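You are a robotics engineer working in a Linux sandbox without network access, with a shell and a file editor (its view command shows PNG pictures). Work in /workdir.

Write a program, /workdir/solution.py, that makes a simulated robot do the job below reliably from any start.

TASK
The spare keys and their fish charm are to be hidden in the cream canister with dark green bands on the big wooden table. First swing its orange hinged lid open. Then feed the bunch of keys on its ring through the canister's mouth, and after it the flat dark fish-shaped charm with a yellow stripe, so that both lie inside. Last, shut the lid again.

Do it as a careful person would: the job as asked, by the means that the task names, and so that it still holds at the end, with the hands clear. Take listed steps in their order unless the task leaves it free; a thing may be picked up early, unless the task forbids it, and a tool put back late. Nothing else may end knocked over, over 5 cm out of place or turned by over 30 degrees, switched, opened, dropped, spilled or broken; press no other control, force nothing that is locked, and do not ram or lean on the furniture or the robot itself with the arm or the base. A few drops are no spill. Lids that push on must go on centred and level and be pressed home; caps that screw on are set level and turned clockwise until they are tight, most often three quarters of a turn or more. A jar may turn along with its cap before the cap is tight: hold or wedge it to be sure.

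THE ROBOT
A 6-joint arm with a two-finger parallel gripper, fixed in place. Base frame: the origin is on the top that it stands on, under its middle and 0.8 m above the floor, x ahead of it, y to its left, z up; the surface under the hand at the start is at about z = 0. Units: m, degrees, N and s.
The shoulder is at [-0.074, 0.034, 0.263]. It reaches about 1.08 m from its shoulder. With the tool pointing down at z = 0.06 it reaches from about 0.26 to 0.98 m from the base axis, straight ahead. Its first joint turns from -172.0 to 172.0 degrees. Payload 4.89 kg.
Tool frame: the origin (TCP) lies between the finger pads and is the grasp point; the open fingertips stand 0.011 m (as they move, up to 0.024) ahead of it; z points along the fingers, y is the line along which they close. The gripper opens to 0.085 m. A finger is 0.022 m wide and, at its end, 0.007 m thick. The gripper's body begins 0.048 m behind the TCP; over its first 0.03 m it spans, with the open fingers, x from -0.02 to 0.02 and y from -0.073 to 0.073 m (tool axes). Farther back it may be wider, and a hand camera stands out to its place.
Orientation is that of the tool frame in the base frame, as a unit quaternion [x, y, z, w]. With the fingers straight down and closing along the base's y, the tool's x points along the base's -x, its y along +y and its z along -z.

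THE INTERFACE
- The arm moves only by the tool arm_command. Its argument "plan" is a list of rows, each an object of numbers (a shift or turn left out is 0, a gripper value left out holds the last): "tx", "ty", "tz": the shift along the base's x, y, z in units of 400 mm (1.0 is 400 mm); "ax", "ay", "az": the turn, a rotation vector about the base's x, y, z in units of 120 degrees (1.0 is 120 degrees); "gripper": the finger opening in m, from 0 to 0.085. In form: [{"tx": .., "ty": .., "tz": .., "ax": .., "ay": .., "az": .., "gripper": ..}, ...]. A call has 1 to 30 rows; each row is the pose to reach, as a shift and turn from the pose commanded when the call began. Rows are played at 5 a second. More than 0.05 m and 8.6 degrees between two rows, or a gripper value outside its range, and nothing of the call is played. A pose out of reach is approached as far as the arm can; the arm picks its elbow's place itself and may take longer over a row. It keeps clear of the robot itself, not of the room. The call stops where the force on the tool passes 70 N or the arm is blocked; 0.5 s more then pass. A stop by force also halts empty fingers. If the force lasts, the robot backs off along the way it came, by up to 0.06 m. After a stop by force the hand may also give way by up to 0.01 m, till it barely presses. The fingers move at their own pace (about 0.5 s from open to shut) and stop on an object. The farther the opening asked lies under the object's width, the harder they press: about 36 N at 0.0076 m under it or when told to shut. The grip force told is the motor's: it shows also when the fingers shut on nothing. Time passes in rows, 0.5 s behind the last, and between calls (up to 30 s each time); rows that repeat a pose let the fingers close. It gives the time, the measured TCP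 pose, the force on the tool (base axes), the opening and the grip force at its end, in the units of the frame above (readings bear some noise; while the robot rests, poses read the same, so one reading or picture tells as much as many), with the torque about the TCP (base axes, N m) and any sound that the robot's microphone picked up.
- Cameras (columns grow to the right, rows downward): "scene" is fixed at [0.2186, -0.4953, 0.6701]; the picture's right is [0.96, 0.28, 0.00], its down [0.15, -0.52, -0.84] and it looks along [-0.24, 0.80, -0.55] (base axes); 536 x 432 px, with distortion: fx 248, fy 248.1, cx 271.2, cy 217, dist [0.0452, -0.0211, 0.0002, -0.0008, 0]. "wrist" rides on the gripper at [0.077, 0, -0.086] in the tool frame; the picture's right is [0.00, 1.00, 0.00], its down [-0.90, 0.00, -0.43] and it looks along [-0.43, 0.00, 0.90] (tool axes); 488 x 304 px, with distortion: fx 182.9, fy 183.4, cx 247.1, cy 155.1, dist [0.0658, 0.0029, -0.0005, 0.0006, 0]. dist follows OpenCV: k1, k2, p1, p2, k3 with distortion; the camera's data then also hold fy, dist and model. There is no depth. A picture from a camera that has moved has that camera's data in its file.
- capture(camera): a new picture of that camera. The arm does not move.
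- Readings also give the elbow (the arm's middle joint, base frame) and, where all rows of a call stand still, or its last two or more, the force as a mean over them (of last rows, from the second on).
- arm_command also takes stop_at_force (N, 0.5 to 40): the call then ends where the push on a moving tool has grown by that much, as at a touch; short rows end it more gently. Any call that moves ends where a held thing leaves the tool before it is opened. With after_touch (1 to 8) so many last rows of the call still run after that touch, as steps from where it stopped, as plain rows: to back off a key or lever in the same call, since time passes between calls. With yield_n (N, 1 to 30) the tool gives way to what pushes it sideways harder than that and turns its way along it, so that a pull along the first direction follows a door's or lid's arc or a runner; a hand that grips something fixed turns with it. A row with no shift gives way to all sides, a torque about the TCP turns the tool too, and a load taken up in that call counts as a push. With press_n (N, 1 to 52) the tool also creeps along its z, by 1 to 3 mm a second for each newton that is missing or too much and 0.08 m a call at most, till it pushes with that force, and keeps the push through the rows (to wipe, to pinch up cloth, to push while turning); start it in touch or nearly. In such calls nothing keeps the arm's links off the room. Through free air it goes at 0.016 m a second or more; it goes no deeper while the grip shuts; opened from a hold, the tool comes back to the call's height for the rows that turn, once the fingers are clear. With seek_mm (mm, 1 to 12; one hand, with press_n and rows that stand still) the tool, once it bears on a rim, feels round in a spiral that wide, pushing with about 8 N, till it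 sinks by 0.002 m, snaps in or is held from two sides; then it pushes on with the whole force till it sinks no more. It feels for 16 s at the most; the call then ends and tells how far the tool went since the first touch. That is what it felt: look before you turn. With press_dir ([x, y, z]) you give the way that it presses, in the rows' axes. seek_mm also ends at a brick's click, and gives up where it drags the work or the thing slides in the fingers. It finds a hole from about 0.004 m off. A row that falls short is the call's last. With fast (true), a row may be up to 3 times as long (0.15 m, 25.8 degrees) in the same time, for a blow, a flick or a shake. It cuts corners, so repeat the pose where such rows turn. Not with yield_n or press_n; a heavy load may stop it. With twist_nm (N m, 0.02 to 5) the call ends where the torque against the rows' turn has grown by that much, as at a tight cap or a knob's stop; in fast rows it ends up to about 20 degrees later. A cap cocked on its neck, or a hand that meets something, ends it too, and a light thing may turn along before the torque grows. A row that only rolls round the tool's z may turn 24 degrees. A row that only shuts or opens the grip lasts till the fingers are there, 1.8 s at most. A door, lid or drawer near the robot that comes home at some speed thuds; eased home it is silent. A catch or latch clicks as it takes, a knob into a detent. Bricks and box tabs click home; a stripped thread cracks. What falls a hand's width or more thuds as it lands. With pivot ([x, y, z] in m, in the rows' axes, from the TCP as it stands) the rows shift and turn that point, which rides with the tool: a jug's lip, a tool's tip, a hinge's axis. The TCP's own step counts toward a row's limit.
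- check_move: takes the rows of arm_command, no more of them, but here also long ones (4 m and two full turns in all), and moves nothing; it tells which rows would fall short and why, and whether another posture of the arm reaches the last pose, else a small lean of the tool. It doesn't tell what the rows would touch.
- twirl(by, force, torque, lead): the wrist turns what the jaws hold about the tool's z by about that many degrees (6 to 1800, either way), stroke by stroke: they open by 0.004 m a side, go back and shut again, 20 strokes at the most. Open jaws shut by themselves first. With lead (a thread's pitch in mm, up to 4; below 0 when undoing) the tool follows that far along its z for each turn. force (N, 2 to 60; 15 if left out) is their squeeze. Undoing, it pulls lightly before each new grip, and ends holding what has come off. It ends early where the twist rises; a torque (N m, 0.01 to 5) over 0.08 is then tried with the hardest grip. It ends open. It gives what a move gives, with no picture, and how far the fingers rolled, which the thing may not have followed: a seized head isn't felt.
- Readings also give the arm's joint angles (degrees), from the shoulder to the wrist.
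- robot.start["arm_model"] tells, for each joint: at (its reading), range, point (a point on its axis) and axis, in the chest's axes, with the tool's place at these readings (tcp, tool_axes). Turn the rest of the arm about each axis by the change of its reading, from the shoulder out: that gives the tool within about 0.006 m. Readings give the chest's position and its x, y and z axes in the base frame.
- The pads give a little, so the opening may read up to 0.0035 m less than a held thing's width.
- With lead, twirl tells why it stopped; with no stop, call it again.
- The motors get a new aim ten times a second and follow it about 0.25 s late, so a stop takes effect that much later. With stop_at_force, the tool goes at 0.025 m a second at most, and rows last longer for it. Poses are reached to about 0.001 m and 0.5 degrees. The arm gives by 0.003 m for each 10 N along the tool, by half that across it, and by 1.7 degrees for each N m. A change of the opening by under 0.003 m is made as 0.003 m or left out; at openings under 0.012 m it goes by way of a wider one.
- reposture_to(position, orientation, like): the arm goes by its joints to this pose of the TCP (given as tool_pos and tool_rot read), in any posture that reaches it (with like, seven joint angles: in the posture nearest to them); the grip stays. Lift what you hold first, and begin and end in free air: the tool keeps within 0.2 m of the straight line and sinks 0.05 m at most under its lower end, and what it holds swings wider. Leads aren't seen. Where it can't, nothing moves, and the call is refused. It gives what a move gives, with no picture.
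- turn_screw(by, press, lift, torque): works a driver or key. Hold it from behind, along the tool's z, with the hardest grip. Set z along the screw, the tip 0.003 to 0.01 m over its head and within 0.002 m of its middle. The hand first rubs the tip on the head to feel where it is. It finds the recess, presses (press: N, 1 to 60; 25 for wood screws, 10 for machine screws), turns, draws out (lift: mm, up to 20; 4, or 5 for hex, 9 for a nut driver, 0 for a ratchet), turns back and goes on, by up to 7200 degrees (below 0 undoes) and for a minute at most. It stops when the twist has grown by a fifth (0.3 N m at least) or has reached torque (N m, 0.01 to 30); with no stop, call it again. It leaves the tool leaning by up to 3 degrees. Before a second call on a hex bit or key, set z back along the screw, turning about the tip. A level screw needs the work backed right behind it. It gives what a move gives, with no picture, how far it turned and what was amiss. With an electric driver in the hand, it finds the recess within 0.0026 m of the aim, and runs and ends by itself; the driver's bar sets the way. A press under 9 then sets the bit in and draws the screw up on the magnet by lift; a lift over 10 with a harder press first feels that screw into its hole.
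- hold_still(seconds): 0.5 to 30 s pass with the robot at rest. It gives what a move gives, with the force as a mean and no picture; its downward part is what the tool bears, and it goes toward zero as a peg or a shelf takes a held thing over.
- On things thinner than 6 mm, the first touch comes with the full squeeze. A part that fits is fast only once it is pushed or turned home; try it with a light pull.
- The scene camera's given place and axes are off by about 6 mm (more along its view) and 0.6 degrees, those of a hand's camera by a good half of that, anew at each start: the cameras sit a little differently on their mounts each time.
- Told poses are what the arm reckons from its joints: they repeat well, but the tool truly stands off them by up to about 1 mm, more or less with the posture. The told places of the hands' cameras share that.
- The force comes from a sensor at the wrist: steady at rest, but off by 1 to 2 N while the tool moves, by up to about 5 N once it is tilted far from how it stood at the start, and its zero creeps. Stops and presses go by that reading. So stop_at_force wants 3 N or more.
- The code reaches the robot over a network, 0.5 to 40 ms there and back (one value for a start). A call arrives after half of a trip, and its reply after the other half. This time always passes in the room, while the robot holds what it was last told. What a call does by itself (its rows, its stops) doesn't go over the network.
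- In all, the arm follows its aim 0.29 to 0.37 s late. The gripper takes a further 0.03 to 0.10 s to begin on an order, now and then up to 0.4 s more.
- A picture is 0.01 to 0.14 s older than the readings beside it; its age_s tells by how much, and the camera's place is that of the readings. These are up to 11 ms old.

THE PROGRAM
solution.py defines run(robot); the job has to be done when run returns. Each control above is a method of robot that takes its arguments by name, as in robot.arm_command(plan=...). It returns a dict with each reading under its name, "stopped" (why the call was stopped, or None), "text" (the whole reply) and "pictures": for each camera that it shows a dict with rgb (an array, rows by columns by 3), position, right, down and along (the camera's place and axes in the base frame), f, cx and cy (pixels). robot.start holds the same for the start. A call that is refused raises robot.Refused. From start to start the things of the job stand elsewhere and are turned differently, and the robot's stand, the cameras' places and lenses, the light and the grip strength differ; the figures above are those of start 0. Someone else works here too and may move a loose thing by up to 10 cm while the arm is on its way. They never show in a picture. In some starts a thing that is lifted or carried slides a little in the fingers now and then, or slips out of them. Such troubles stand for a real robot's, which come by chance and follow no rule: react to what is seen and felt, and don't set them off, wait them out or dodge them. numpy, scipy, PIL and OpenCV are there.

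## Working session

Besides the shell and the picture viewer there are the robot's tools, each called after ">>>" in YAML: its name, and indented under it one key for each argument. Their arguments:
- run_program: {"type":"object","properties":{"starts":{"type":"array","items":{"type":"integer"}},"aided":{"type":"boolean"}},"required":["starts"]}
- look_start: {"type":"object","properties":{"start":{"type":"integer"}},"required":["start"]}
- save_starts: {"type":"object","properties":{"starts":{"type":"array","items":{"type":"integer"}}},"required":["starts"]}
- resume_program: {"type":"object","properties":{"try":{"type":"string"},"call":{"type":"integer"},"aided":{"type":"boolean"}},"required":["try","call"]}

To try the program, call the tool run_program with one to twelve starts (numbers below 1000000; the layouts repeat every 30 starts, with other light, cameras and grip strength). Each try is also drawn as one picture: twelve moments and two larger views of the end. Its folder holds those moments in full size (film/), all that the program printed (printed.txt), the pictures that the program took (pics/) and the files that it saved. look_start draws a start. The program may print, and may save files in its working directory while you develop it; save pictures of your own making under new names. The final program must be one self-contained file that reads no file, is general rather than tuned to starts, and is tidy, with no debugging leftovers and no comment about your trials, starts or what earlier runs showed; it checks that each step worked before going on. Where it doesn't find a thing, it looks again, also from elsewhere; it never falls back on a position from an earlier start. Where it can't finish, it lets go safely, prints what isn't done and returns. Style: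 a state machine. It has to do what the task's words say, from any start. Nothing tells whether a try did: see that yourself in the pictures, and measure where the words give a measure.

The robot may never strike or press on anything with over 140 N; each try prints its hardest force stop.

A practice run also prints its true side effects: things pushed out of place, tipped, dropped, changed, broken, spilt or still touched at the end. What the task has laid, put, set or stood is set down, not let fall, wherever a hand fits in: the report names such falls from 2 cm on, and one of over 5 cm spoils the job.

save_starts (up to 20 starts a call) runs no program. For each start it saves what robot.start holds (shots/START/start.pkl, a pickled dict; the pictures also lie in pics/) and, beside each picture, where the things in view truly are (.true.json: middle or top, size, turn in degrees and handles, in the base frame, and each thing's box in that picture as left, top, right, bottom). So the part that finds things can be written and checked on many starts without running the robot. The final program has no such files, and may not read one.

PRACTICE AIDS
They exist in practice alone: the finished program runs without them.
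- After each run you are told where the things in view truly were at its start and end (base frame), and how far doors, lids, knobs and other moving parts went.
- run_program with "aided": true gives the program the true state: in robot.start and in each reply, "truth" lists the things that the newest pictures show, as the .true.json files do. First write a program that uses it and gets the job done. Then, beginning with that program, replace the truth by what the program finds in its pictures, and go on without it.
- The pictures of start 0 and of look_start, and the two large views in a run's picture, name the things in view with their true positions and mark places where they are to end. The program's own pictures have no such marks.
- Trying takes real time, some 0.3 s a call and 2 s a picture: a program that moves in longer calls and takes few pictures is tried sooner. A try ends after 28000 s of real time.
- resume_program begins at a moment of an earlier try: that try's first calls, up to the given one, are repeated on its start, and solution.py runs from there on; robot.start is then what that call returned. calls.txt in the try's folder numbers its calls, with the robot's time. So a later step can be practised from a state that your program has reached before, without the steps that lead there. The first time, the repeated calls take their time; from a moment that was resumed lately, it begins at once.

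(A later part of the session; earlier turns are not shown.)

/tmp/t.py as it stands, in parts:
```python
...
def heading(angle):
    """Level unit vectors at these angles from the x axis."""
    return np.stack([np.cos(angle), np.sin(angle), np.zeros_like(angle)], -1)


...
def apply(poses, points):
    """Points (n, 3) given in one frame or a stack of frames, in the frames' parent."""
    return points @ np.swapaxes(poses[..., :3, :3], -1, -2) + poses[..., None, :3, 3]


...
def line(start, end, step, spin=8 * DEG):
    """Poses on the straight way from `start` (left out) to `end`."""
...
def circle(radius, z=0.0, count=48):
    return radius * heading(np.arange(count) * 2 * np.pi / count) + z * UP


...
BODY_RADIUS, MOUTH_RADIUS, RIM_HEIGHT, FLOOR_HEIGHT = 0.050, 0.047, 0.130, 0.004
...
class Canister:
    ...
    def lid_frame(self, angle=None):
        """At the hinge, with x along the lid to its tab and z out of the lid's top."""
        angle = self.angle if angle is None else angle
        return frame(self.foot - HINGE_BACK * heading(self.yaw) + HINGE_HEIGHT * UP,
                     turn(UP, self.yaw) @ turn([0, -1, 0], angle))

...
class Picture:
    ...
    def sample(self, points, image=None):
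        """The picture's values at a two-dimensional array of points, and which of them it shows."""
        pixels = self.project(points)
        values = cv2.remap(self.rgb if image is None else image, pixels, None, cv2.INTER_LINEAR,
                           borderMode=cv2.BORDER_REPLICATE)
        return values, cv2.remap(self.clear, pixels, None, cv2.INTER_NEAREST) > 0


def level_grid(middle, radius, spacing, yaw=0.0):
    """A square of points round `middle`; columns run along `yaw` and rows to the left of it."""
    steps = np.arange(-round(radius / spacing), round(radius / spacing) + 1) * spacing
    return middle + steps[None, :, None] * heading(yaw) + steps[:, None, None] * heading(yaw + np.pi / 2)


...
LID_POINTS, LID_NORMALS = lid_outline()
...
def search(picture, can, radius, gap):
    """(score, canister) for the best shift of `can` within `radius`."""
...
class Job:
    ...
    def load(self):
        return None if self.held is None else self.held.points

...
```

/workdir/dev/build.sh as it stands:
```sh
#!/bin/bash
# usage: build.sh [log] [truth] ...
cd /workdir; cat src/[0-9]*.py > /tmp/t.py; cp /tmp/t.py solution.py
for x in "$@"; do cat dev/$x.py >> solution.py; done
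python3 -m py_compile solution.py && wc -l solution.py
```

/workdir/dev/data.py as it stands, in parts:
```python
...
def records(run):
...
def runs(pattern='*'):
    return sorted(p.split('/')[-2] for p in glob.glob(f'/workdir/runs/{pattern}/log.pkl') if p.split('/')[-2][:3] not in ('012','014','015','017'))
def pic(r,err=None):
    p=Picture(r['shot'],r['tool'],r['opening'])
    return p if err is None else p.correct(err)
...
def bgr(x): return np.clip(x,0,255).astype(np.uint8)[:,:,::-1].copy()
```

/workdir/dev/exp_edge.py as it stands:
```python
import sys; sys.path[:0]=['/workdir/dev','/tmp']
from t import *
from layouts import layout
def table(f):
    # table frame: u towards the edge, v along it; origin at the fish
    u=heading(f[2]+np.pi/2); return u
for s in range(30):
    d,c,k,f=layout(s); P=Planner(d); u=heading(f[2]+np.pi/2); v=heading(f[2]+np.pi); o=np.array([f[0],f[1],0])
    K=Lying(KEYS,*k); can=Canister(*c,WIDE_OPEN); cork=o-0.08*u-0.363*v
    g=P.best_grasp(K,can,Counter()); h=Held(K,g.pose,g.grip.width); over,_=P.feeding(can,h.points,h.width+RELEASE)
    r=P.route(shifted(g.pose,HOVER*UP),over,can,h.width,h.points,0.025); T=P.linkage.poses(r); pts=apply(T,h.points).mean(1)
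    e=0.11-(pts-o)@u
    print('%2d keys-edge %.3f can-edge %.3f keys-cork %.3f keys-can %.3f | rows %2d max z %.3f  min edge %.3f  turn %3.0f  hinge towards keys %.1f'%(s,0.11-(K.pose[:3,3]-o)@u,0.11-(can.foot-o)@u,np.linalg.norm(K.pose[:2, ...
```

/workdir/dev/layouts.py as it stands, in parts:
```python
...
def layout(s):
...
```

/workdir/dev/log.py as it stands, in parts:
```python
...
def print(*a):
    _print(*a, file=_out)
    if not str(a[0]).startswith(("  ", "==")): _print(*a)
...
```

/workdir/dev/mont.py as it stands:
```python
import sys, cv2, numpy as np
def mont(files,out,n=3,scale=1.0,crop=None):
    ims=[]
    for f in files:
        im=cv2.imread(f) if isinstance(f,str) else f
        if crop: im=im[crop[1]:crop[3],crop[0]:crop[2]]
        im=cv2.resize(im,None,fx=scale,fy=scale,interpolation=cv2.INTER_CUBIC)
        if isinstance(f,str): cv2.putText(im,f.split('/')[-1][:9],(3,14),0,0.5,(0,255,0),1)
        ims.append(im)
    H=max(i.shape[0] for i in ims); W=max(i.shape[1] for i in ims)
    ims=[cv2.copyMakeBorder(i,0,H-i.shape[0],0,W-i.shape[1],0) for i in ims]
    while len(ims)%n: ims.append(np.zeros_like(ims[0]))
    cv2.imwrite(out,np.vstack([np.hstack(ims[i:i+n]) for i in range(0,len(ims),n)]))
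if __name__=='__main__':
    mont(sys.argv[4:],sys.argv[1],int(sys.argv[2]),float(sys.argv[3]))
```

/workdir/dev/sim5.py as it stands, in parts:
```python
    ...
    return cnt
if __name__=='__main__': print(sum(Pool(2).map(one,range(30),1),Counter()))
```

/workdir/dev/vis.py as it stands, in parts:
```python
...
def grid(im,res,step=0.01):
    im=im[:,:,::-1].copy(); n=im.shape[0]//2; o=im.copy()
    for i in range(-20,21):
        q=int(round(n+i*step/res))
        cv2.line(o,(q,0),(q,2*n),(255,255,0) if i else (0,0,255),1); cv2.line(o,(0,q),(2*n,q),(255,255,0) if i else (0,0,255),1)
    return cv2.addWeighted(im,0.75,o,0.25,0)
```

View /workdir/pics/edge.png

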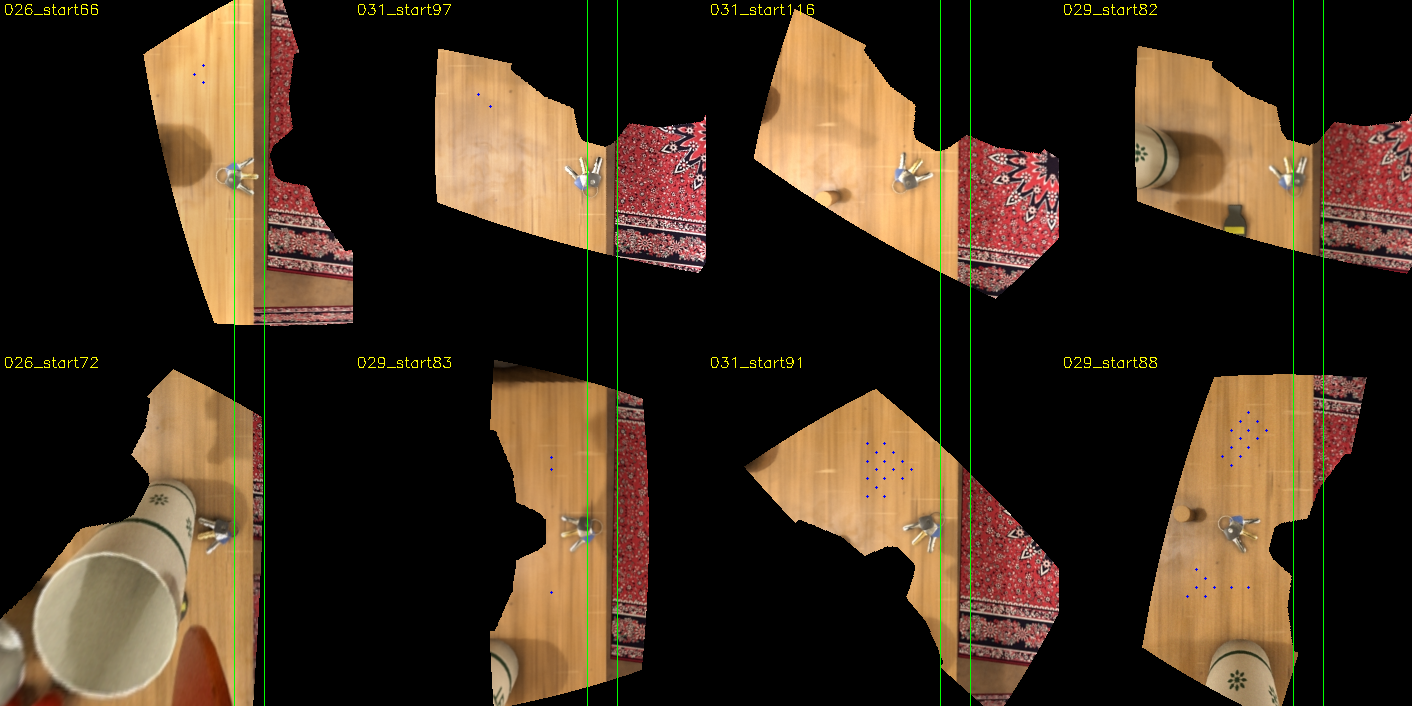

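```bash
cd /workdir; sed -i 's/0\.11-/0.13-/g' dev/exp_edge.py; dev/build.sh; time python3 dev/exp_edge.py; cat dev/exp_edge2.py; cat dev/data.py; cat dev/layouts.py; cat dev/log.py; ls runs/031_start91 runs/031_start91/pics | head -70
```

```text
1598 solution.py
 0 keys-edge 0.115 can-edge 0.226 keys-cork 0.096 keys-can 0.175 | rows 42 max z 0.286  min edge 0.115  turn 130  hinge towards keys 0.9
 1 keys-edge 0.052 can-edge 0.141 keys-cork 0.160 keys-can 0.216 | rows 19 max z 0.182  min edge 0.052  turn  56  hinge towards keys -0.6
 2 keys-edge 0.209 can-edge 0.148 keys-cork 0.100 keys-can 0.136 | rows 13 max z 0.178  min edge 0.152  turn   5  hinge towards keys -0.2
 3 keys-edge 0.239 can-edge 0.121 keys-cork 0.105 keys-can 0.351 | rows 21 max z 0.171  min edge 0.119  turn  41  hinge towards keys -0.6
 4 keys-edge 0.089 can-edge 0.055 keys-cork 0.126 keys-can 0.210 | rows 29 max z 0.171  min edge 0.051  turn 155  hinge towards keys -0.4
 5 keys-edge 0.043 can-edge 0.105 keys-cork 0.176 keys-can 0.214 | rows 22 max z 0.171  min edge 0.043  turn 101  hinge towards keys -0.8
 6 keys-edge 0.028 can-edge 0.204 keys-cork 0.281 keys-can 0.180 | rows 22 max z 0.182  min edge 0.028  turn  79  hinge towards keys -1.0
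 7 keys-edge 0.033 can-edge 0.070 keys-cork 0.285 keys-can 0.208 | rows 38 max z 0.191  min edge 0.033  turn 208  hinge towards keys 0.0
 8 keys-edge 0.181 can-edge 0.235 keys-cork 0.130 keys-can 0.282 | rows 28 max z 0.178  min edge 0.176  turn 155  hinge towards keys -1.0
 9 keys-edge 0.049 can-edge 0.252 keys-cork 0.218 keys-can 0.217 | rows 19 max z 0.171  min edge 0.049  turn  64  hinge towards keys -0.7
10 keys-edge 0.064 can-edge 0.228 keys-cork 0.234 keys-can 0.267 | rows 38 max z 0.257  min edge 0.064  turn 159  hinge towards keys 0.5
11 keys-edge 0.131 can-edge 0.256 keys-cork 0.285 keys-can 0.148 | rows 22 max z 0.172  min edge 0.132  turn  86  hinge towards keys -0.6
12 keys-edge 0.060 can-edge 0.200 keys-cork 0.292 keys-can 0.152 | rows 42 max z 0.314  min edge -0.017  turn  89  hinge towards keys 1.0
13 keys-edge 0.081 can-edge 0.128 keys-cork 0.148 keys-can 0.122 | rows 24 max z 0.176  min edge 0.080  turn 100  hinge towards keys -0.6
14 keys-edge 0.150 can-edge 0.168 keys-cork 0.161 keys-can 0.257 | rows 19 max z 0.171  min edge 0.148  turn  60  hinge towards keys -0.6
15 keys-edge 0.150 can-edge 0.073 keys-cork 0.098 keys-can 0.294 | rows 26 max z 0.246  min edge 0.074  turn  83  hinge towards keys 0.6
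16 keys-edge 0.072 can-edge 0.063 keys-cork 0.147 keys-can 0.197 | rows 16 max z 0.171  min edge 0.058  turn  57  hinge towards keys -0.4
17 keys-edge 0.081 can-edge 0.089 keys-cork 0.135 keys-can 0.225 | rows 33 max z 0.276  min edge 0.076  turn 122  hinge towards keys 1.0
18 keys-edge 0.252 can-edge 0.076 keys-cork 0.097 keys-can 0.219 | rows 35 max z 0.276  min edge 0.071  turn 138  hinge towards keys 0.9
19 keys-edge 0.105 can-edge 0.208 keys-cork 0.117 keys-can 0.190 | rows 19 max z 0.171  min edge 0.105  turn  66  hinge towards keys -1.0
20 keys-edge 0.176 can-edge 0.227 keys-cork 0.139 keys-can 0.318 | rows 28 max z 0.175  min edge 0.176  turn 125  hinge towards keys -0.0
21 keys-edge 0.081 can-edge 0.050 keys-cork 0.134 keys-can 0.274 | rows 31 max z 0.182  min edge 0.053  turn 149  hinge towards keys 0.2
22 keys-edge 0.036 can-edge 0.247 keys-cork 0.331 keys-can 0.225 | rows 30 max z 0.219  min edge 0.036  turn 128  hinge towards keys 0.3
23 keys-edge 0.042 can-edge 0.199 keys-cork 0.174 keys-can 0.280 | rows 25 max z 0.182  min edge 0.042  turn  92  hinge towards keys -0.6
24 keys-edge 0.076 can-edge 0.193 keys-cork 0.139 keys-can 0.304 | rows 24 max z 0.171  min edge 0.076  turn 111  hinge towards keys -0.9
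25 keys-edge 0.209 can-edge 0.193 keys-cork 0.126 keys-can 0.261 | rows 31 max z 0.276  min edge 0.198  turn 109  hinge towards keys 1.0
26 keys-edge 0.085 can-edge 0.094 keys-cork 0.130 keys-can 0.268 | rows 41 max z 0.277  min edge 0.085  turn 184  hinge towards keys 1.0
27 keys-edge 0.128 can-edge 0.066 keys-cork 0.132 keys-can 0.152 | rows 14 max z 0.167  min edge 0.065  turn  20  hinge towards keys 0.0
28 keys-edge 0.128 can-edge 0.122 keys-cork 0.085 keys-can 0.232 | rows 18 max z 0.197  min edge 0.117  turn  43  hinge towards keys 0.1
29 keys-edge 0.263 can-edge 0.079 keys-cork 0.109 keys-can 0.235 | rows 18 max z 0.171  min edge 0.081  turn   5  hinge towards keys -0.9
import sys; sys.path.insert(0,'/workdir/dev')
from data import *
from layouts import layout
ims=[]
for run in ['026_start66','031_start97','031_start116','029_start82','026_start72','029_start83','031_start91','029_start88']:
    s=int(run.split('start')[1])%30; d,c,k,f=layout(s)
    r=[r for r in records(run) if r['state']=='pick' and r['target']=='bunch of keys'][0]; p=pic(r,r['mount'])
    u=heading(f[2]+np.pi/2); v=heading(f[2]+np.pi); o=np.array([f[0],f[1],0]); kk=np.array([k[0],k[1],0])
    mid=o+v*((kk-o)@v); g=level_grid(mid,0.3,0.0017,f[2]+np.pi/2); rgb,shown=p.sample(g); im=bgr(rgb*shown[...,None])
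    for e in (0.10,0.15): cv2.line(im,(int(176+e/0.0017),0),(int(176+e/0.0017),400),(0,255,0),1)
    can=Canister(*r['can'])
    for sp in bare_table(p,can,0.06):
        cv2.circle(im,(int(176+(sp-mid)@u/0.0017),int(176+(sp-mid)@v/0.0017)),1,(255,0,0),-1)
    cv2.putText(im,run,(3,14),0,0.5,(0,255,255),1); ims.append(im)
mont(ims,'/workdir/pics/edge.png',4)
import sys,glob,pickle,os,numpy as np,cv2
sys.path[:0]=['/tmp','/workdir/dev']
import t
from t import *
from mont import mont
np.set_printoptions(precision=4,suppress=True,linewidth=200)
NAMES={'bunch of keys':'bunch of keys','fish':'fish magnet'}
def records(run):
    out=[]
    with open(f'/workdir/runs/{run}/log.pkl','rb') as f:
        while True:
            try: r=pickle.load(f)
            except EOFError: break
            r['run']=run; r['T']={}
            for x in r['truth'] or []: r['T'].setdefault(x['name'],x)
            out.append(r)
    return out
def runs(pattern='*'):
    return sorted(p.split('/')[-2] for p in glob.glob(f'/workdir/runs/{pattern}/log.pkl') if p.split('/')[-2][:3] not in ('012','014','015','017'))
def pic(r,err=None):
    p=Picture(r['shot'],r['tool'],r['opening'])
    return p if err is None else p.correct(err)
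def true_can(r):
    T=r['known']
    if 'tea canister lid' not in T: return None
    l=T['tea canister lid']; ax=np.array(l['axis']); u=unit(np.array([-ax[1],ax[0]]))
    if 'tea canister' in T and ('tea canister' in r['T'] or 'tea canister lid' not in r['T']):
        c=T['tea canister']['centre']; yaw=np.radians(T['tea canister']['yaw']-90)
    else: c=np.array(l['pivot'][:2])+0.054*u; yaw=np.arctan2(u[1],u[0])
    return Canister(float(c[0]),float(c[1]),float(yaw),float(np.radians(max(l['now'],0))))
def bgr(x): return np.clip(x,0,255).astype(np.uint8)[:,:,::-1].copy()
import pickle, json, numpy as np
def layout(s):
    d=pickle.load(open(f'/workdir/shots/{s}/start.pkl','rb')); T={}
    for c in ('scene','wrist'):
        for t in json.load(open(f'/workdir/shots/{s}/pics/000_{c}.true.json'))['things']: T[t['name']]=t
    if 'fish magnet' not in T: T['fish magnet']={'centre':[0.05,0.993,0.003],'yaw':-90}
    l=T['tea canister lid']; ax=np.array(l['axis']); u=np.array([-ax[1],ax[0]])
    if 'tea canister' in T: c=T['tea canister']['centre']; yaw=np.radians(T['tea canister']['yaw']-90)
    else: c=l['centre']; yaw=np.arctan2(u[1],u[0])
    k=T['bunch of keys']; f=T['fish magnet']
    return d,(c[0],c[1],yaw),(*k['centre'][:2],np.radians(k['yaw'])),(*f['centre'][:2],np.radians(f['yaw']))


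# ================= DEV: logging
import pickle, time as _time
np.set_printoptions(precision=4, suppress=True, linewidth=200)
_out = open("log.txt", "w", buffering=1)
_print = print
def print(*a):
    _print(*a, file=_out)
    if not str(a[0]).startswith(("  ", "==")): _print(*a)
_LOG = {"pics": [], "state": None, "truth": {}, "n": 0}
def _truth_of(reply):
    T = {}
    for t in reply.get("truth") or []:
        T.setdefault(t["name"], t)
    return T
_photo = Arm.photograph
def _photograph(self):
    reply = self.robot.capture(camera="wrist"); _LOG["n"] += 1
    p = Picture(reply["pictures"]["wrist"], self.pose, self.opening)
    p.truth = _truth_of(reply); _LOG["truth"].update(p.truth)
    _LOG["pics"].append(dict(n=_LOG["n"], shot={k: (np.array(v) if k == "rgb" else v) for k, v in p.shot.items()}, target=_LOG.get("target"), held=_LOG.get("held"), can=_LOG["job"].can and tuple(map(float, (_LOG["job"].can.x, _LOG["job"].can.y, _LOG["job"].can.yaw, _LOG["job"].can.angle))), mount=_LOG["job"].mount_error, state=_LOG["state"], tool=self.pose, opening=self.opening, truth=reply.get("truth"), known=dict(_LOG["truth"])))
    with open("log.pkl", "ab") as f: pickle.dump(_LOG["pics"].pop(), f)
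    print("   pic", _LOG["n"], "eye", p.eye, " ".join("%s %s %s/%s" % (k[-4:], t["centre"], t.get("yaw", t.get("now")), t.get("tilt")) for k, t in sorted(p.truth.items()) if k in ("tea canister", "tea canister lid", "bunch of keys", "fish magnet")))
    return p
Arm.photograph = _photograph
_cmd = Arm.command
_note = Arm.note
def _note2(self, reply):
    _LOG["reply"] = reply; return _note(self, reply)
Arm.note = _note2
def _command(self, rows, fingers, **options):
    before = self.aim
    _cmd(self, rows, fingers, **options); reply = _LOG["reply"]; _LOG["n"] += 1
    aim = rows[-1][:3, 3]
    snd = [l for l in reply["text"].split("\n") if "sound" in l or "heard" in l]
    print("   %3d t%.1f rows %d" % (_LOG["n"], reply["t"], len(rows)), options or "", "p", self.pose[:3, 3], "err", np.round(1000 * (self.pose[:3, 3] - aim), 1), "F", reply["contact_force"], "op", reply["opening"], (reply["stopped"] or "")[:50], snd or "")
    if not reply["stopped"] and np.linalg.norm(self.pose[:3, 3] - aim) > 0.004: print("   SHORT", reply["text"][:330].replace("\n", " "), reply["joint angles"])
    for k, t in _truth_of(reply).items():
        if k in ("tea canister", "bunch of keys", "fish magnet"):
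            old = _LOG.setdefault("live", {}).get(k); _LOG["live"][k] = t
            if old and t["foot_top_z"][0] < 0.002 and old["foot_top_z"][0] < 0.002 and np.linalg.norm(np.subtract(t["centre"], old["centre"])) > 0.004:
                print("MOVED call", _LOG["n"], "t %.0f" % reply["t"], _LOG["state"], k, old["centre"][:2], old["yaw"], "->", t["centre"][:2], t["yaw"], "tool", before[:3, 3].round(2), self.pose[:3, 3].round(2))
    return reply["stopped"]
Arm.command = _command
def _wrap(name):
    f = getattr(Job, name)
    def g(self):
        _LOG["job"] = self; _LOG["state"] = name; _LOG["target"] = self.target.name if self.target else None; _LOG["held"] = self.held.thing.shape.name if self.held else None
        print("==", name, self.target.name if self.target else "", self.can and "can %.4f %.4f yaw %.1f lid %.1f" % (self.can.x, self.can.y, self.can.yaw / DEG, self.can.angle / DEG), "cpu %.1f" % _time.process_time())
        return f(self)
    setattr(Job, name, g)
for _s in State:
    if hasattr(Job, _s.name.lower()): _wrap(_s.name.lower())
_init = Job.__init__
def _init2(self, robot):
    _init(self, robot)
    for p in self.start_pictures: p.truth = _truth_of(robot.start)
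    _LOG["truth"].update(_truth_of(robot.start))
Job.__init__ = _init2

def _spy(name, show):
    f = globals()[name]
    def g(*a, **k):
        r = f(*a, **k); print("     ", name, show(r)); return r
    globals()[name] = g
_c = lambda c: c and "%.4f %.4f yaw %.1f lid %.1f" % (c.x, c.y, c.yaw / DEG, c.angle / DEG)
for _n in ("spot_canister", "follow_canister", "survey_canister"): _spy(_n, _c)
_spy("measure_shut_canister", lambda r: r and (_c(r[0]), r[1] * 1000))
_spy("find", lambda t: t and "%s %.4f %.4f yaw %.1f face %d" % (t.shape.name, t.x, t.y, t.yaw / DEG, t.face))
_spy("mark_shift", lambda r: None if r is None else np.round(1000 * r, 1))
_pinch = Job.pinch
def _pinch2(self, thing, grasp):
    print("      grasp", grasp.grip.x, grasp.grip.y, round(grasp.grip.yaw / DEG), "tilt", round(grasp.tilt / DEG), "cost %.2f" % grasp.cost); _pinch(self, thing, grasp)
Job.pinch = _pinch2
runs/031_start91:
calls.txt
film
film.png
log.pkl
log.txt
pics
printed.txt
solution.py

runs/031_start91/pics:
000_scene.json
000_scene.png
000_wrist.json
000_wrist.png
002_wrist.json
002_wrist.png
005_wrist.json
005_wrist.png
009_wrist.json
009_wrist.png
012_wrist.json
012_wrist.png
015_wrist.json
015_wrist.png
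029_wrist.json
029_wrist.png
031_wrist.json
031_wrist.png
038_wrist.json
038_wrist.png
043_wrist.json
043_wrist.png
046_wrist.json
046_wrist.png
058_wrist.json
058_wrist.png
062_wrist.json
062_wrist.png
066_wrist.json
066_wrist.png
071_wrist.json
071_wrist.png
077_wrist.json
077_wrist.png
089_wrist.json
089_wrist.png
092_wrist.json
092_wrist.png
098_wrist.json
098_wrist.png
102_wrist.json
102_wrist.png
104_wrist.json
104_wrist.png
111_wrist.json
111_wrist.png
real	0m29.336s
user	0m23.044s
sys	0m6.366s
```

```bash
cd /workdir; cat > dev/exp_map.py <<'EOF'
import sys; sys.path.insert(0,'/workdir/dev')
from data import *
from layouts import layout
def hidden_by(picture, can, grid, spacing):
    shown=np.ones(grid.shape[:2],bool)
    for points in (can.foot + np.concatenate([circle(BODY_RADIUS+0.004, z, 16) for z in (0, RIM_HEIGHT)]), apply(can.lid_frame(), LID_POINTS+0.004*LID_NORMALS)):
        points = points[points[:, 2] < picture.eye[2] - 0.005]
        if len(points):
            rays = points - picture.eye
            beyond = picture.eye + rays * (0 - picture.eye[2]) / rays[:, 2:]
            hidden = np.zeros(shown.shape, np.uint8)
            cv2.fillConvexPoly(hidden, cv2.convexHull(np.int32((beyond - grid[0, 0])[:, :2] / spacing)), 1)
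            shown &= hidden == 0
    return shown
def first_runs():
    got={}
    for run in runs()[::-1]:
        if run[:3] in ('030','033'): continue
        s=int(run.split('start')[1])%30
        got.setdefault(s,run)
    return got
if __name__=='__main__':
    got=first_runs(); ims=[]
    for s in map(int,sys.argv[1:]):
        run=got[s]; R=records(run); k=[i for i,r in enumerate(R) if r['held']=='bunch of keys']
        R=R[:k[0]]; can=Canister(*R[-1]['can']); d,c,kk,f=layout(s)
        sp=0.003; grid=level_grid(can.foot,0.42,sp)
        best=np.full(grid.shape[:2],0.5); mos=np.zeros(grid.shape); W=np.zeros(grid.shape[:2],bool); U=W.copy()
        for r in R:
            if r['can'] is None: continue
            p=pic(r,R[-1]['mount']); rgb,shown=p.sample(grid); shown&=hidden_by(p,Canister(*r['can']),grid,sp)
            red,green,blue=np.moveaxis(rgb+1,-1,0)
            wood=(green/red>0.62)&(green/red<0.92)&(blue/green>0.45)&(blue/green<0.8)
            level=np.log(green); wood&=np.abs(cv2.GaussianBlur(level,(0,0),1.0)-cv2.GaussianBlur(level,(0,0),4))<0.08
            q=p.eye[2]/np.linalg.norm(grid-p.eye,axis=-1)*shown
            take=q>best; best[take]=q[take]; mos[take]=rgb[take]; W[take]=wood[take]; U|=wood&(q>0.6)
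        im=bgr(mos); cv2.putText(im,run,(3,14),0,0.5,(0,255,255),1)
        ims+= [im, np.uint8(np.dstack([W,U,U])*255)]
    mont(ims,'/workdir/pics/map.png',6)
EOF
python3 dev/exp_map.py 0 1 5 6 7 9 12 15 22 23 26 28
```

```text
(no output)
```

View /workdir/pics/map.png

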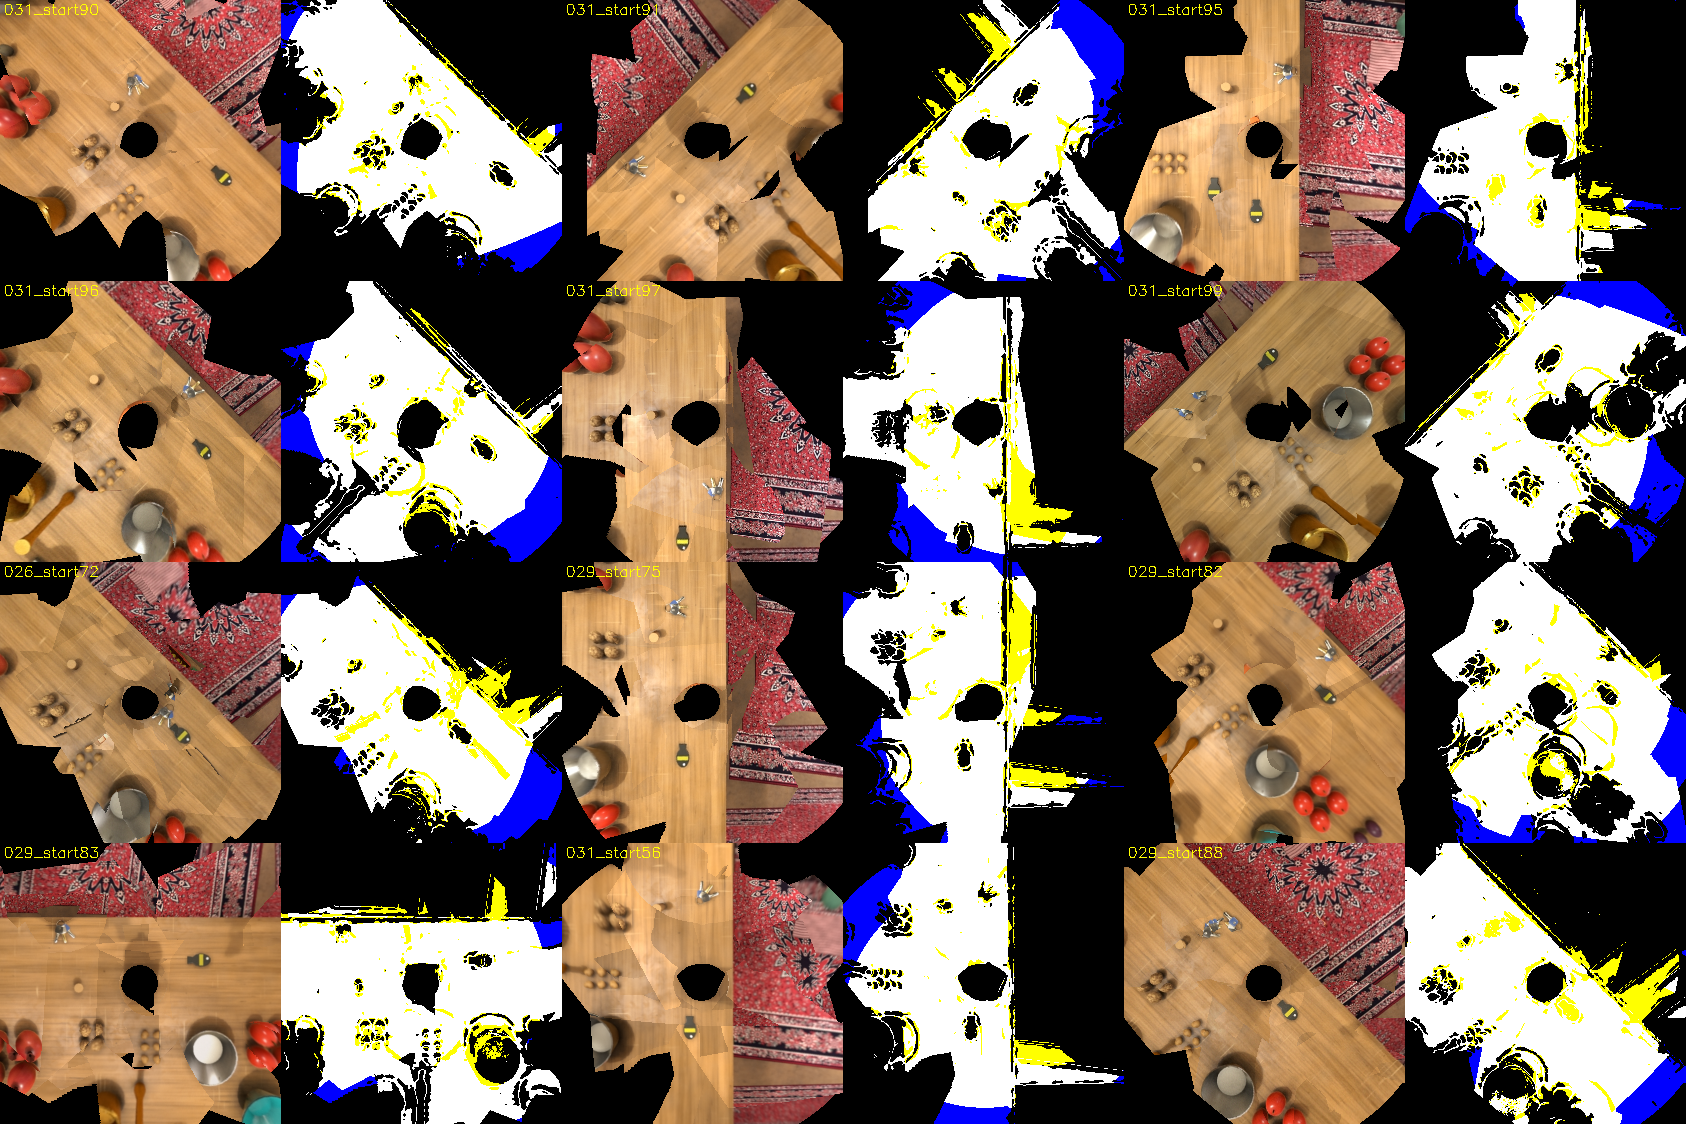

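```bash
cd /workdir; cat > dev/exp_map2.py <<'EOF'
import sys; sys.path.insert(0,'/workdir/dev')
from exp_map import *
def table_room(pics, can, things, thr=0.1):
    sp=0.004; grid=level_grid(can.foot,0.48,sp); votes=np.zeros(grid.shape[:2]); mos=np.zeros(grid.shape); best=votes+0.5
    for p in pics:
        rgb,shown=p.sample(grid); shown&=hidden_by(p,can,grid,sp)
        red,green,blue=np.moveaxis(rgb+1,-1,0)
        wood=(green/red>0.62)&(green/red<0.92)&(blue/green>0.45)&(blue/green<0.8)
        level=np.log(green); wood&=np.abs(cv2.GaussianBlur(level,(0,0),0.8)-cv2.GaussianBlur(level,(0,0),3))<thr
        q=p.eye[2]/np.linalg.norm(grid-p.eye,axis=-1)*shown
        votes+=np.where(wood,1,-1.2)*(q>0.5)*q**4
        take=q>best; best[take]=q[take]; mos[take]=rgb[take]
    bare=votes>0
    for at,r in [(can.foot,0.075)]+[(x,0.047) for x in things]: bare|=np.linalg.norm(grid-at*[1,1,0],axis=-1)<r
    room=cv2.distanceTransform(np.pad(bare,1).astype(np.uint8),cv2.DIST_L2,3)[1:-1,1:-1]*sp
    return grid,room,mos
def case(run):
    R=records(run); k=[i for i,r in enumerate(R) if r['held']=='bunch of keys']
    R=R[:k[0]]; can=Canister(*R[-1]['can']); T=R[-1]['known']
    last=max([i for i,r in enumerate(R) if r['held']] or [-1])
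    pics=[pic(r,R[-1]['mount']) for r in R[last+1:]]
    return R,can,T,pics
if __name__=='__main__':
    got=first_runs(); ims=[]
    for s in map(int,sys.argv[1:]):
        run=got[s]; R,can,T,pics=case(run)
        grid,room,mos=table_room(pics,can,[np.array(T[n]['centre']) for n in ('bunch of keys','fish magnet')])
        im=bgr(mos); cv2.putText(im,run,(3,14),0,0.5,(0,255,255),1)
        h=cv2.applyColorMap(np.uint8(np.clip(room/0.13,0,1)*255),cv2.COLORMAP_VIRIDIS); h[room==0]=0
        ims+= [im, h]
    mont(ims,'/workdir/pics/map.png',6)
EOF
python3 dev/exp_map2.py 0 1 5 6 7 9 12 15 22 23 26 28 2 3 18
```

```text
(no output)
```

View /workdir/pics/map.png

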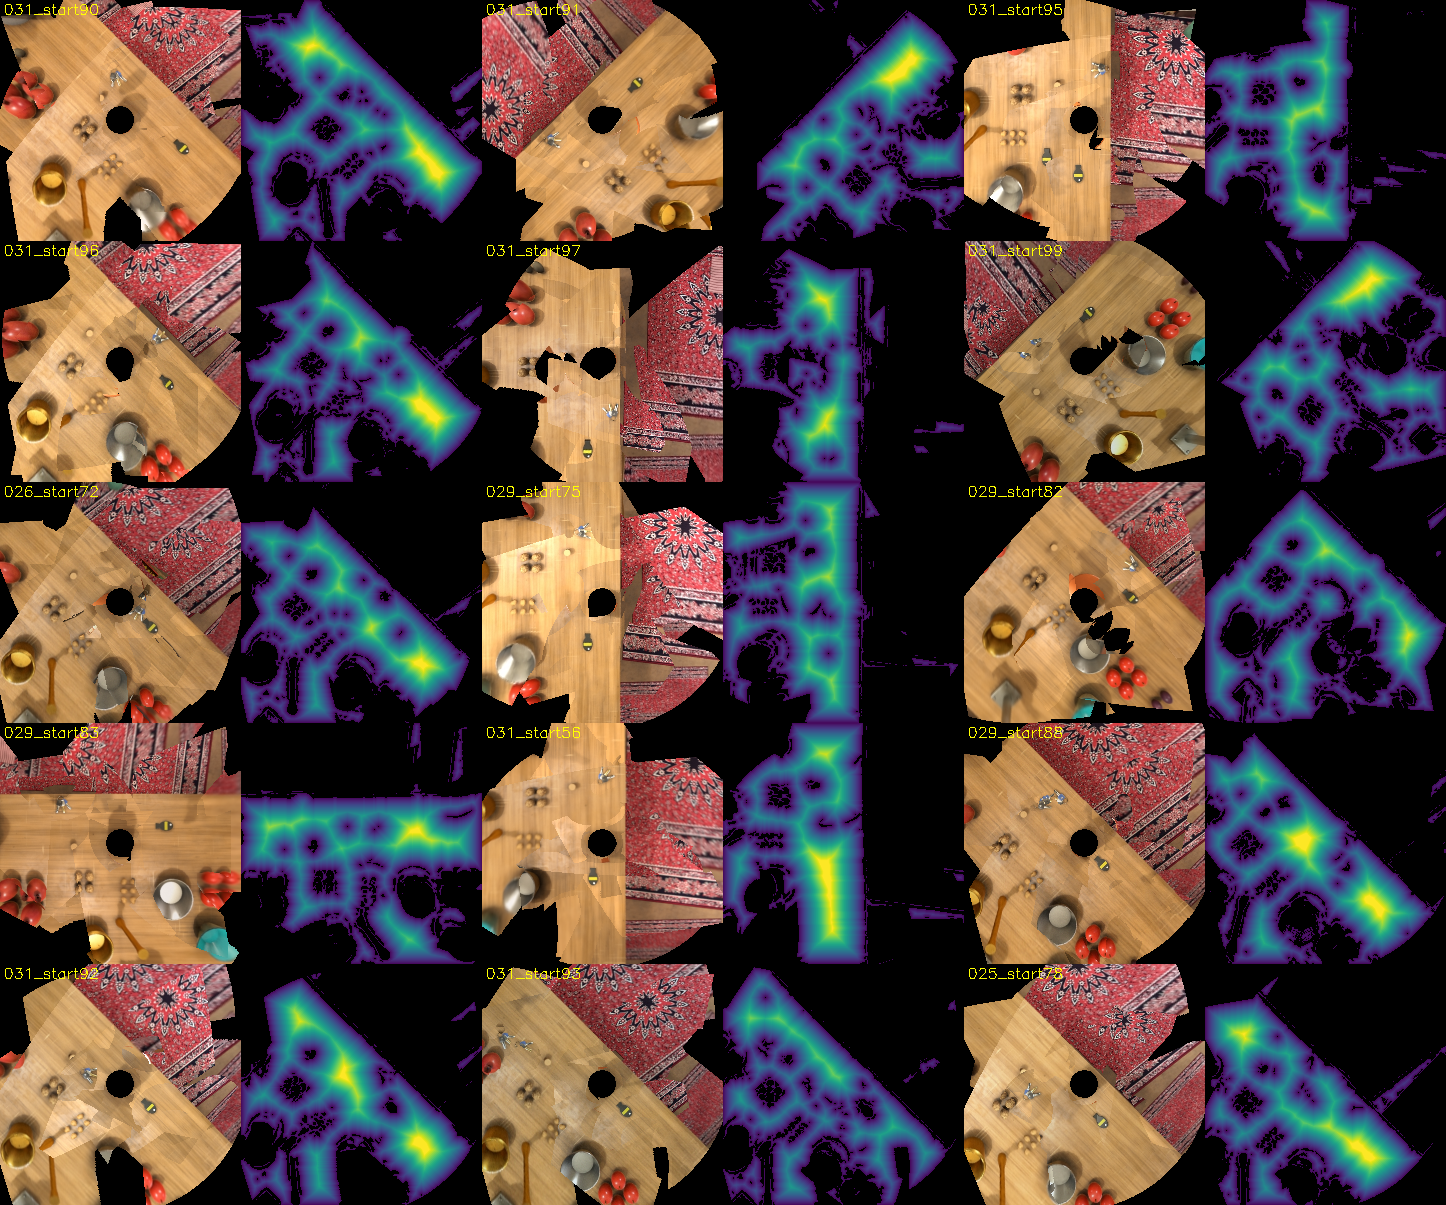

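```bash
cd /workdir; cat > dev/exp_scatter.py <<'EOF'
import glob,re,numpy as np
for f in sorted(glob.glob('/workdir/runs/0[2-3]*/log.txt')):
    run=f.split('/')[-2]
    if run[:3] in ('030','033'): continue
    L=open(f).read().split('\n')
    for i,l in enumerate(L):
        if 'slipped' in l and not l.startswith(' '):
            j=max(k for k in range(i) if re.match(r'\s+\d+ t[\d.]+ rows',L[k]) and ('op 0.00' not in L[k] or True) and ('left' in L[k] or 'held' in L[k] or 'slip' in L[k] or k==0 or True) and k>i-6 and True) 
            c=[k for k in range(max(i-6,0),i) if re.match(r'\s+\d+ t[\d.]+ rows',L[k]) and re.search(r'op (-?0\.00[0-3]|0\.0 )',L[k])]
            j=c[0] if c else j
            p=np.array(re.search(r'p \[([^\]]*)\]',L[j]).group(1).split(),float)
            def keys(rng):
                for k in rng:
                    m=re.search(r'keys \[([^\]]*)\]',L[k])
                    if m and L[k].startswith('   pic'): return np.array(m.group(1).split(','),float)
            a=keys(range(j,0,-1)); b=keys(range(i,len(L)))
            print(run,l.split(':')[0],'tool',p.round(3),'from lay %.3f'%np.linalg.norm((p-a)[:2]),'| landed', None if b is None else '%.3f from tool, z %.3f'%(np.linalg.norm((b-p)[:2]),b[2]))
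EOF
python3 dev/exp_scatter.py
```

```text
020_start24 PICK tool [0.13  0.469 0.077] from lay 0.035 | landed 0.036 from tool, z 0.003
022_start18 PICK tool [0.444 0.501 0.063] from lay 0.031 | landed 0.031 from tool, z 0.003
022_start19 FEED tool [0.418 0.264 0.154] from lay 0.034 | landed 0.010 from tool, z 0.003
023_start56 FEED tool [0.051 0.609 0.299] from lay 0.166 | landed 0.053 from tool, z 0.003
023_start56 FEED tool [0.082 0.556 0.295] from lay 0.032 | landed 0.051 from tool, z 0.003
023_start57 FEED tool [0.117 0.828 0.168] from lay 0.019 | landed 0.014 from tool, z 0.007
025_start63 FEED tool [0.32  0.446 0.176] from lay 0.065 | landed 0.098 from tool, z 0.003
025_start76 PICK tool [0.118 0.712 0.072] from lay 0.032 | landed 0.026 from tool, z 0.003
026_start66 PICK tool [0.622 0.358 0.06 ] from lay 0.035 | landed 0.034 from tool, z 0.003
028_start70 ring25 0 24 FAIL the bunch of keys slipped out of the fingers tool [0.481 0.37  0.078] from lay 0.026 | landed 0.036 from tool, z 0.003
028_start70 ring30 0 0 FAIL the bunch of keys slipped out of the fingers tool [0.474 0.382 0.096] from lay 0.030 | landed None
029_start84 PICK tool [0.128 0.472 0.06 ] from lay 0.032 | landed 0.031 from tool, z 0.003
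029_start88 FEED tool [0.353 0.306 0.187] from lay 0.034 | landed 0.017 from tool, z 0.003
029_start88 PICK tool [0.37  0.302 0.074] from lay 0.034 | landed 0.025 from tool, z 0.003
029_start88 FEED tool [0.396 0.325 0.234] from lay 0.052 | landed 0.023 from tool, z 0.003
031_start90 PICK tool [0.423 0.349 0.069] from lay 0.035 | landed 0.031 from tool, z 0.003
031_start93 PICK tool [0.185 0.397 0.075] from lay 0.034 | landed 0.015 from tool, z 0.003
```

```bash
cd /workdir; cat > dev/exp_clut.py <<'EOF'
import sys,json; sys.path.insert(0,'/workdir/dev')
from data import *
from layouts import layout
for s in (3,23,8):
    d,c,k,f=layout(s); u=heading(f[2]+np.pi/2); v=heading(f[2]+np.pi); o=np.array([f[0],f[1],0])
    out=[]
    seen=set()
    for cam in ('scene','wrist'):
        for t in json.load(open(f'/workdir/shots/{s}/pics/000_{cam}.true.json'))['things']:
            if 'centre' not in t: continue
            p=np.array(t['centre'])-o; key=(t['name'],round(p@u,2),round(p@v,2))
            if key in seen or p@u<-0.36 or abs(p@v+0.1)>0.6 or p[2]<-0.05: continue
            seen.add(key); out.append('%s %.3f %.3f top %.3f'%(t['name'],p@u,p@v,t.get('foot_top_z',[0,0])[1]))
    print(s,'; '.join(out))
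EOF
python3 dev/exp_clut.py
```

```text
3 tea canister lid 0.010 -0.134 top 0.000; bunch of keys -0.109 -0.464 top 0.007; tea canister 0.009 -0.134 top 0.130; fish magnet 0.000 0.000 top 0.006
23 tea canister lid -0.068 -0.177 top 0.000; bunch of keys 0.088 -0.409 top 0.007; tea canister -0.069 -0.177 top 0.130; fish magnet 0.000 0.000 top 0.006
8 tea canister lid -0.105 -0.214 top 0.000; bunch of keys -0.051 -0.489 top 0.007; tea canister -0.105 -0.213 top 0.130; fish magnet 0.000 0.000 top 0.006; pomegranate -0.317 -0.600 top 0.069; pomegranate -0.319 -0.513 top 0.067; pomegranate -0.230 -0.600 top 0.070; pomegranate -0.229 -0.513 top 0.068
```

```bash
cd /workdir; cat > dev/exp_ref.py <<'EOF'
import sys; sys.path.insert(0,'/workdir/dev')
from exp_map2 import *
got=first_runs(); acc=[]
for s in range(30):
    run=got[s]; R,can,T,pics=case(run); d,c,k,f=layout(s)
    grid=level_grid(np.array([f[0],f[1],0])-0.2*heading(f[2]+np.pi)-0.1*heading(f[2]+np.pi/2),0.45,0.002,f[2]+np.pi/2)
    best=np.full(grid.shape[:2],0.85); mos=np.full(grid.shape,np.nan)
    for p in pics:
        rgb,shown=p.sample(grid); q=p.eye[2]/np.linalg.norm(grid-p.eye,axis=-1)*shown*(np.linalg.norm(grid-can.foot,axis=-1)>0.13)
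        take=q>best; best[take]=q[take]; mos[take]=rgb[take]
    acc.append(mos)
import warnings; warnings.simplefilter('ignore')
m=np.nan_to_num(np.nanmedian(acc,0)); im=cv2.resize(bgr(m),None,fx=2,fy=2)
for a in np.arange(-0.5,0.36,0.1): x=int((a+0.55)*1000); cv2.line(im,(x,0),(x,10),(0,255,0)); cv2.putText(im,'%.1f'%a,(x-12,24),0,0.4,(0,255,0))
for a in np.arange(-0.6,0.25,0.1): y=int((a+0.65)*1000); cv2.line(im,(0,y),(10,y),(0,255,0)); cv2.putText(im,'%.1f'%a,(12,y+4),0,0.4,(0,255,0))
cv2.imwrite('/workdir/pics/ref.png',im)
EOF
python3 dev/exp_ref.py
```

```text
Traceback (most recent call last):
  File "/workdir/dev/exp_ref.py", line 5, in <module>
    run=got[s]; R,can,T,pics=case(run); d,c,k,f=layout(s)
                             ~~~~^^^^^
  File "/workdir/dev/exp_map2.py", line 19, in case
    R=R[:k[0]]; can=Canister(*R[-1]['can']); T=R[-1]['known']
         ~^^^
IndexError: list index out of range
```

View /workdir/pics/ref.png

```text
The path /workdir/pics/ref.png does not exist. Please provide a valid path.
```

```bash
cd /workdir; python3 - <<'EOF'
import re
s=open('dev/exp_map.py').read()
s=s.replace("        got.setdefault(s,run)\n","        if s not in got and any(r['held']=='bunch of keys' for r in records(run)): got[s]=run\n")
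s=s.replace("def first_runs():\n    got={}","def first_runs():\n    if os.path.exists('/tmp/got.pkl'): return pickle.load(open('/tmp/got.pkl','rb'))\n    got={}").replace("    return got\n","    pickle.dump(got,open('/tmp/got.pkl','wb'))\n    return got\n")
open('dev/exp_map.py','w').write(s)
EOF
python3 dev/exp_ref.py
```

```text
(no output)
```

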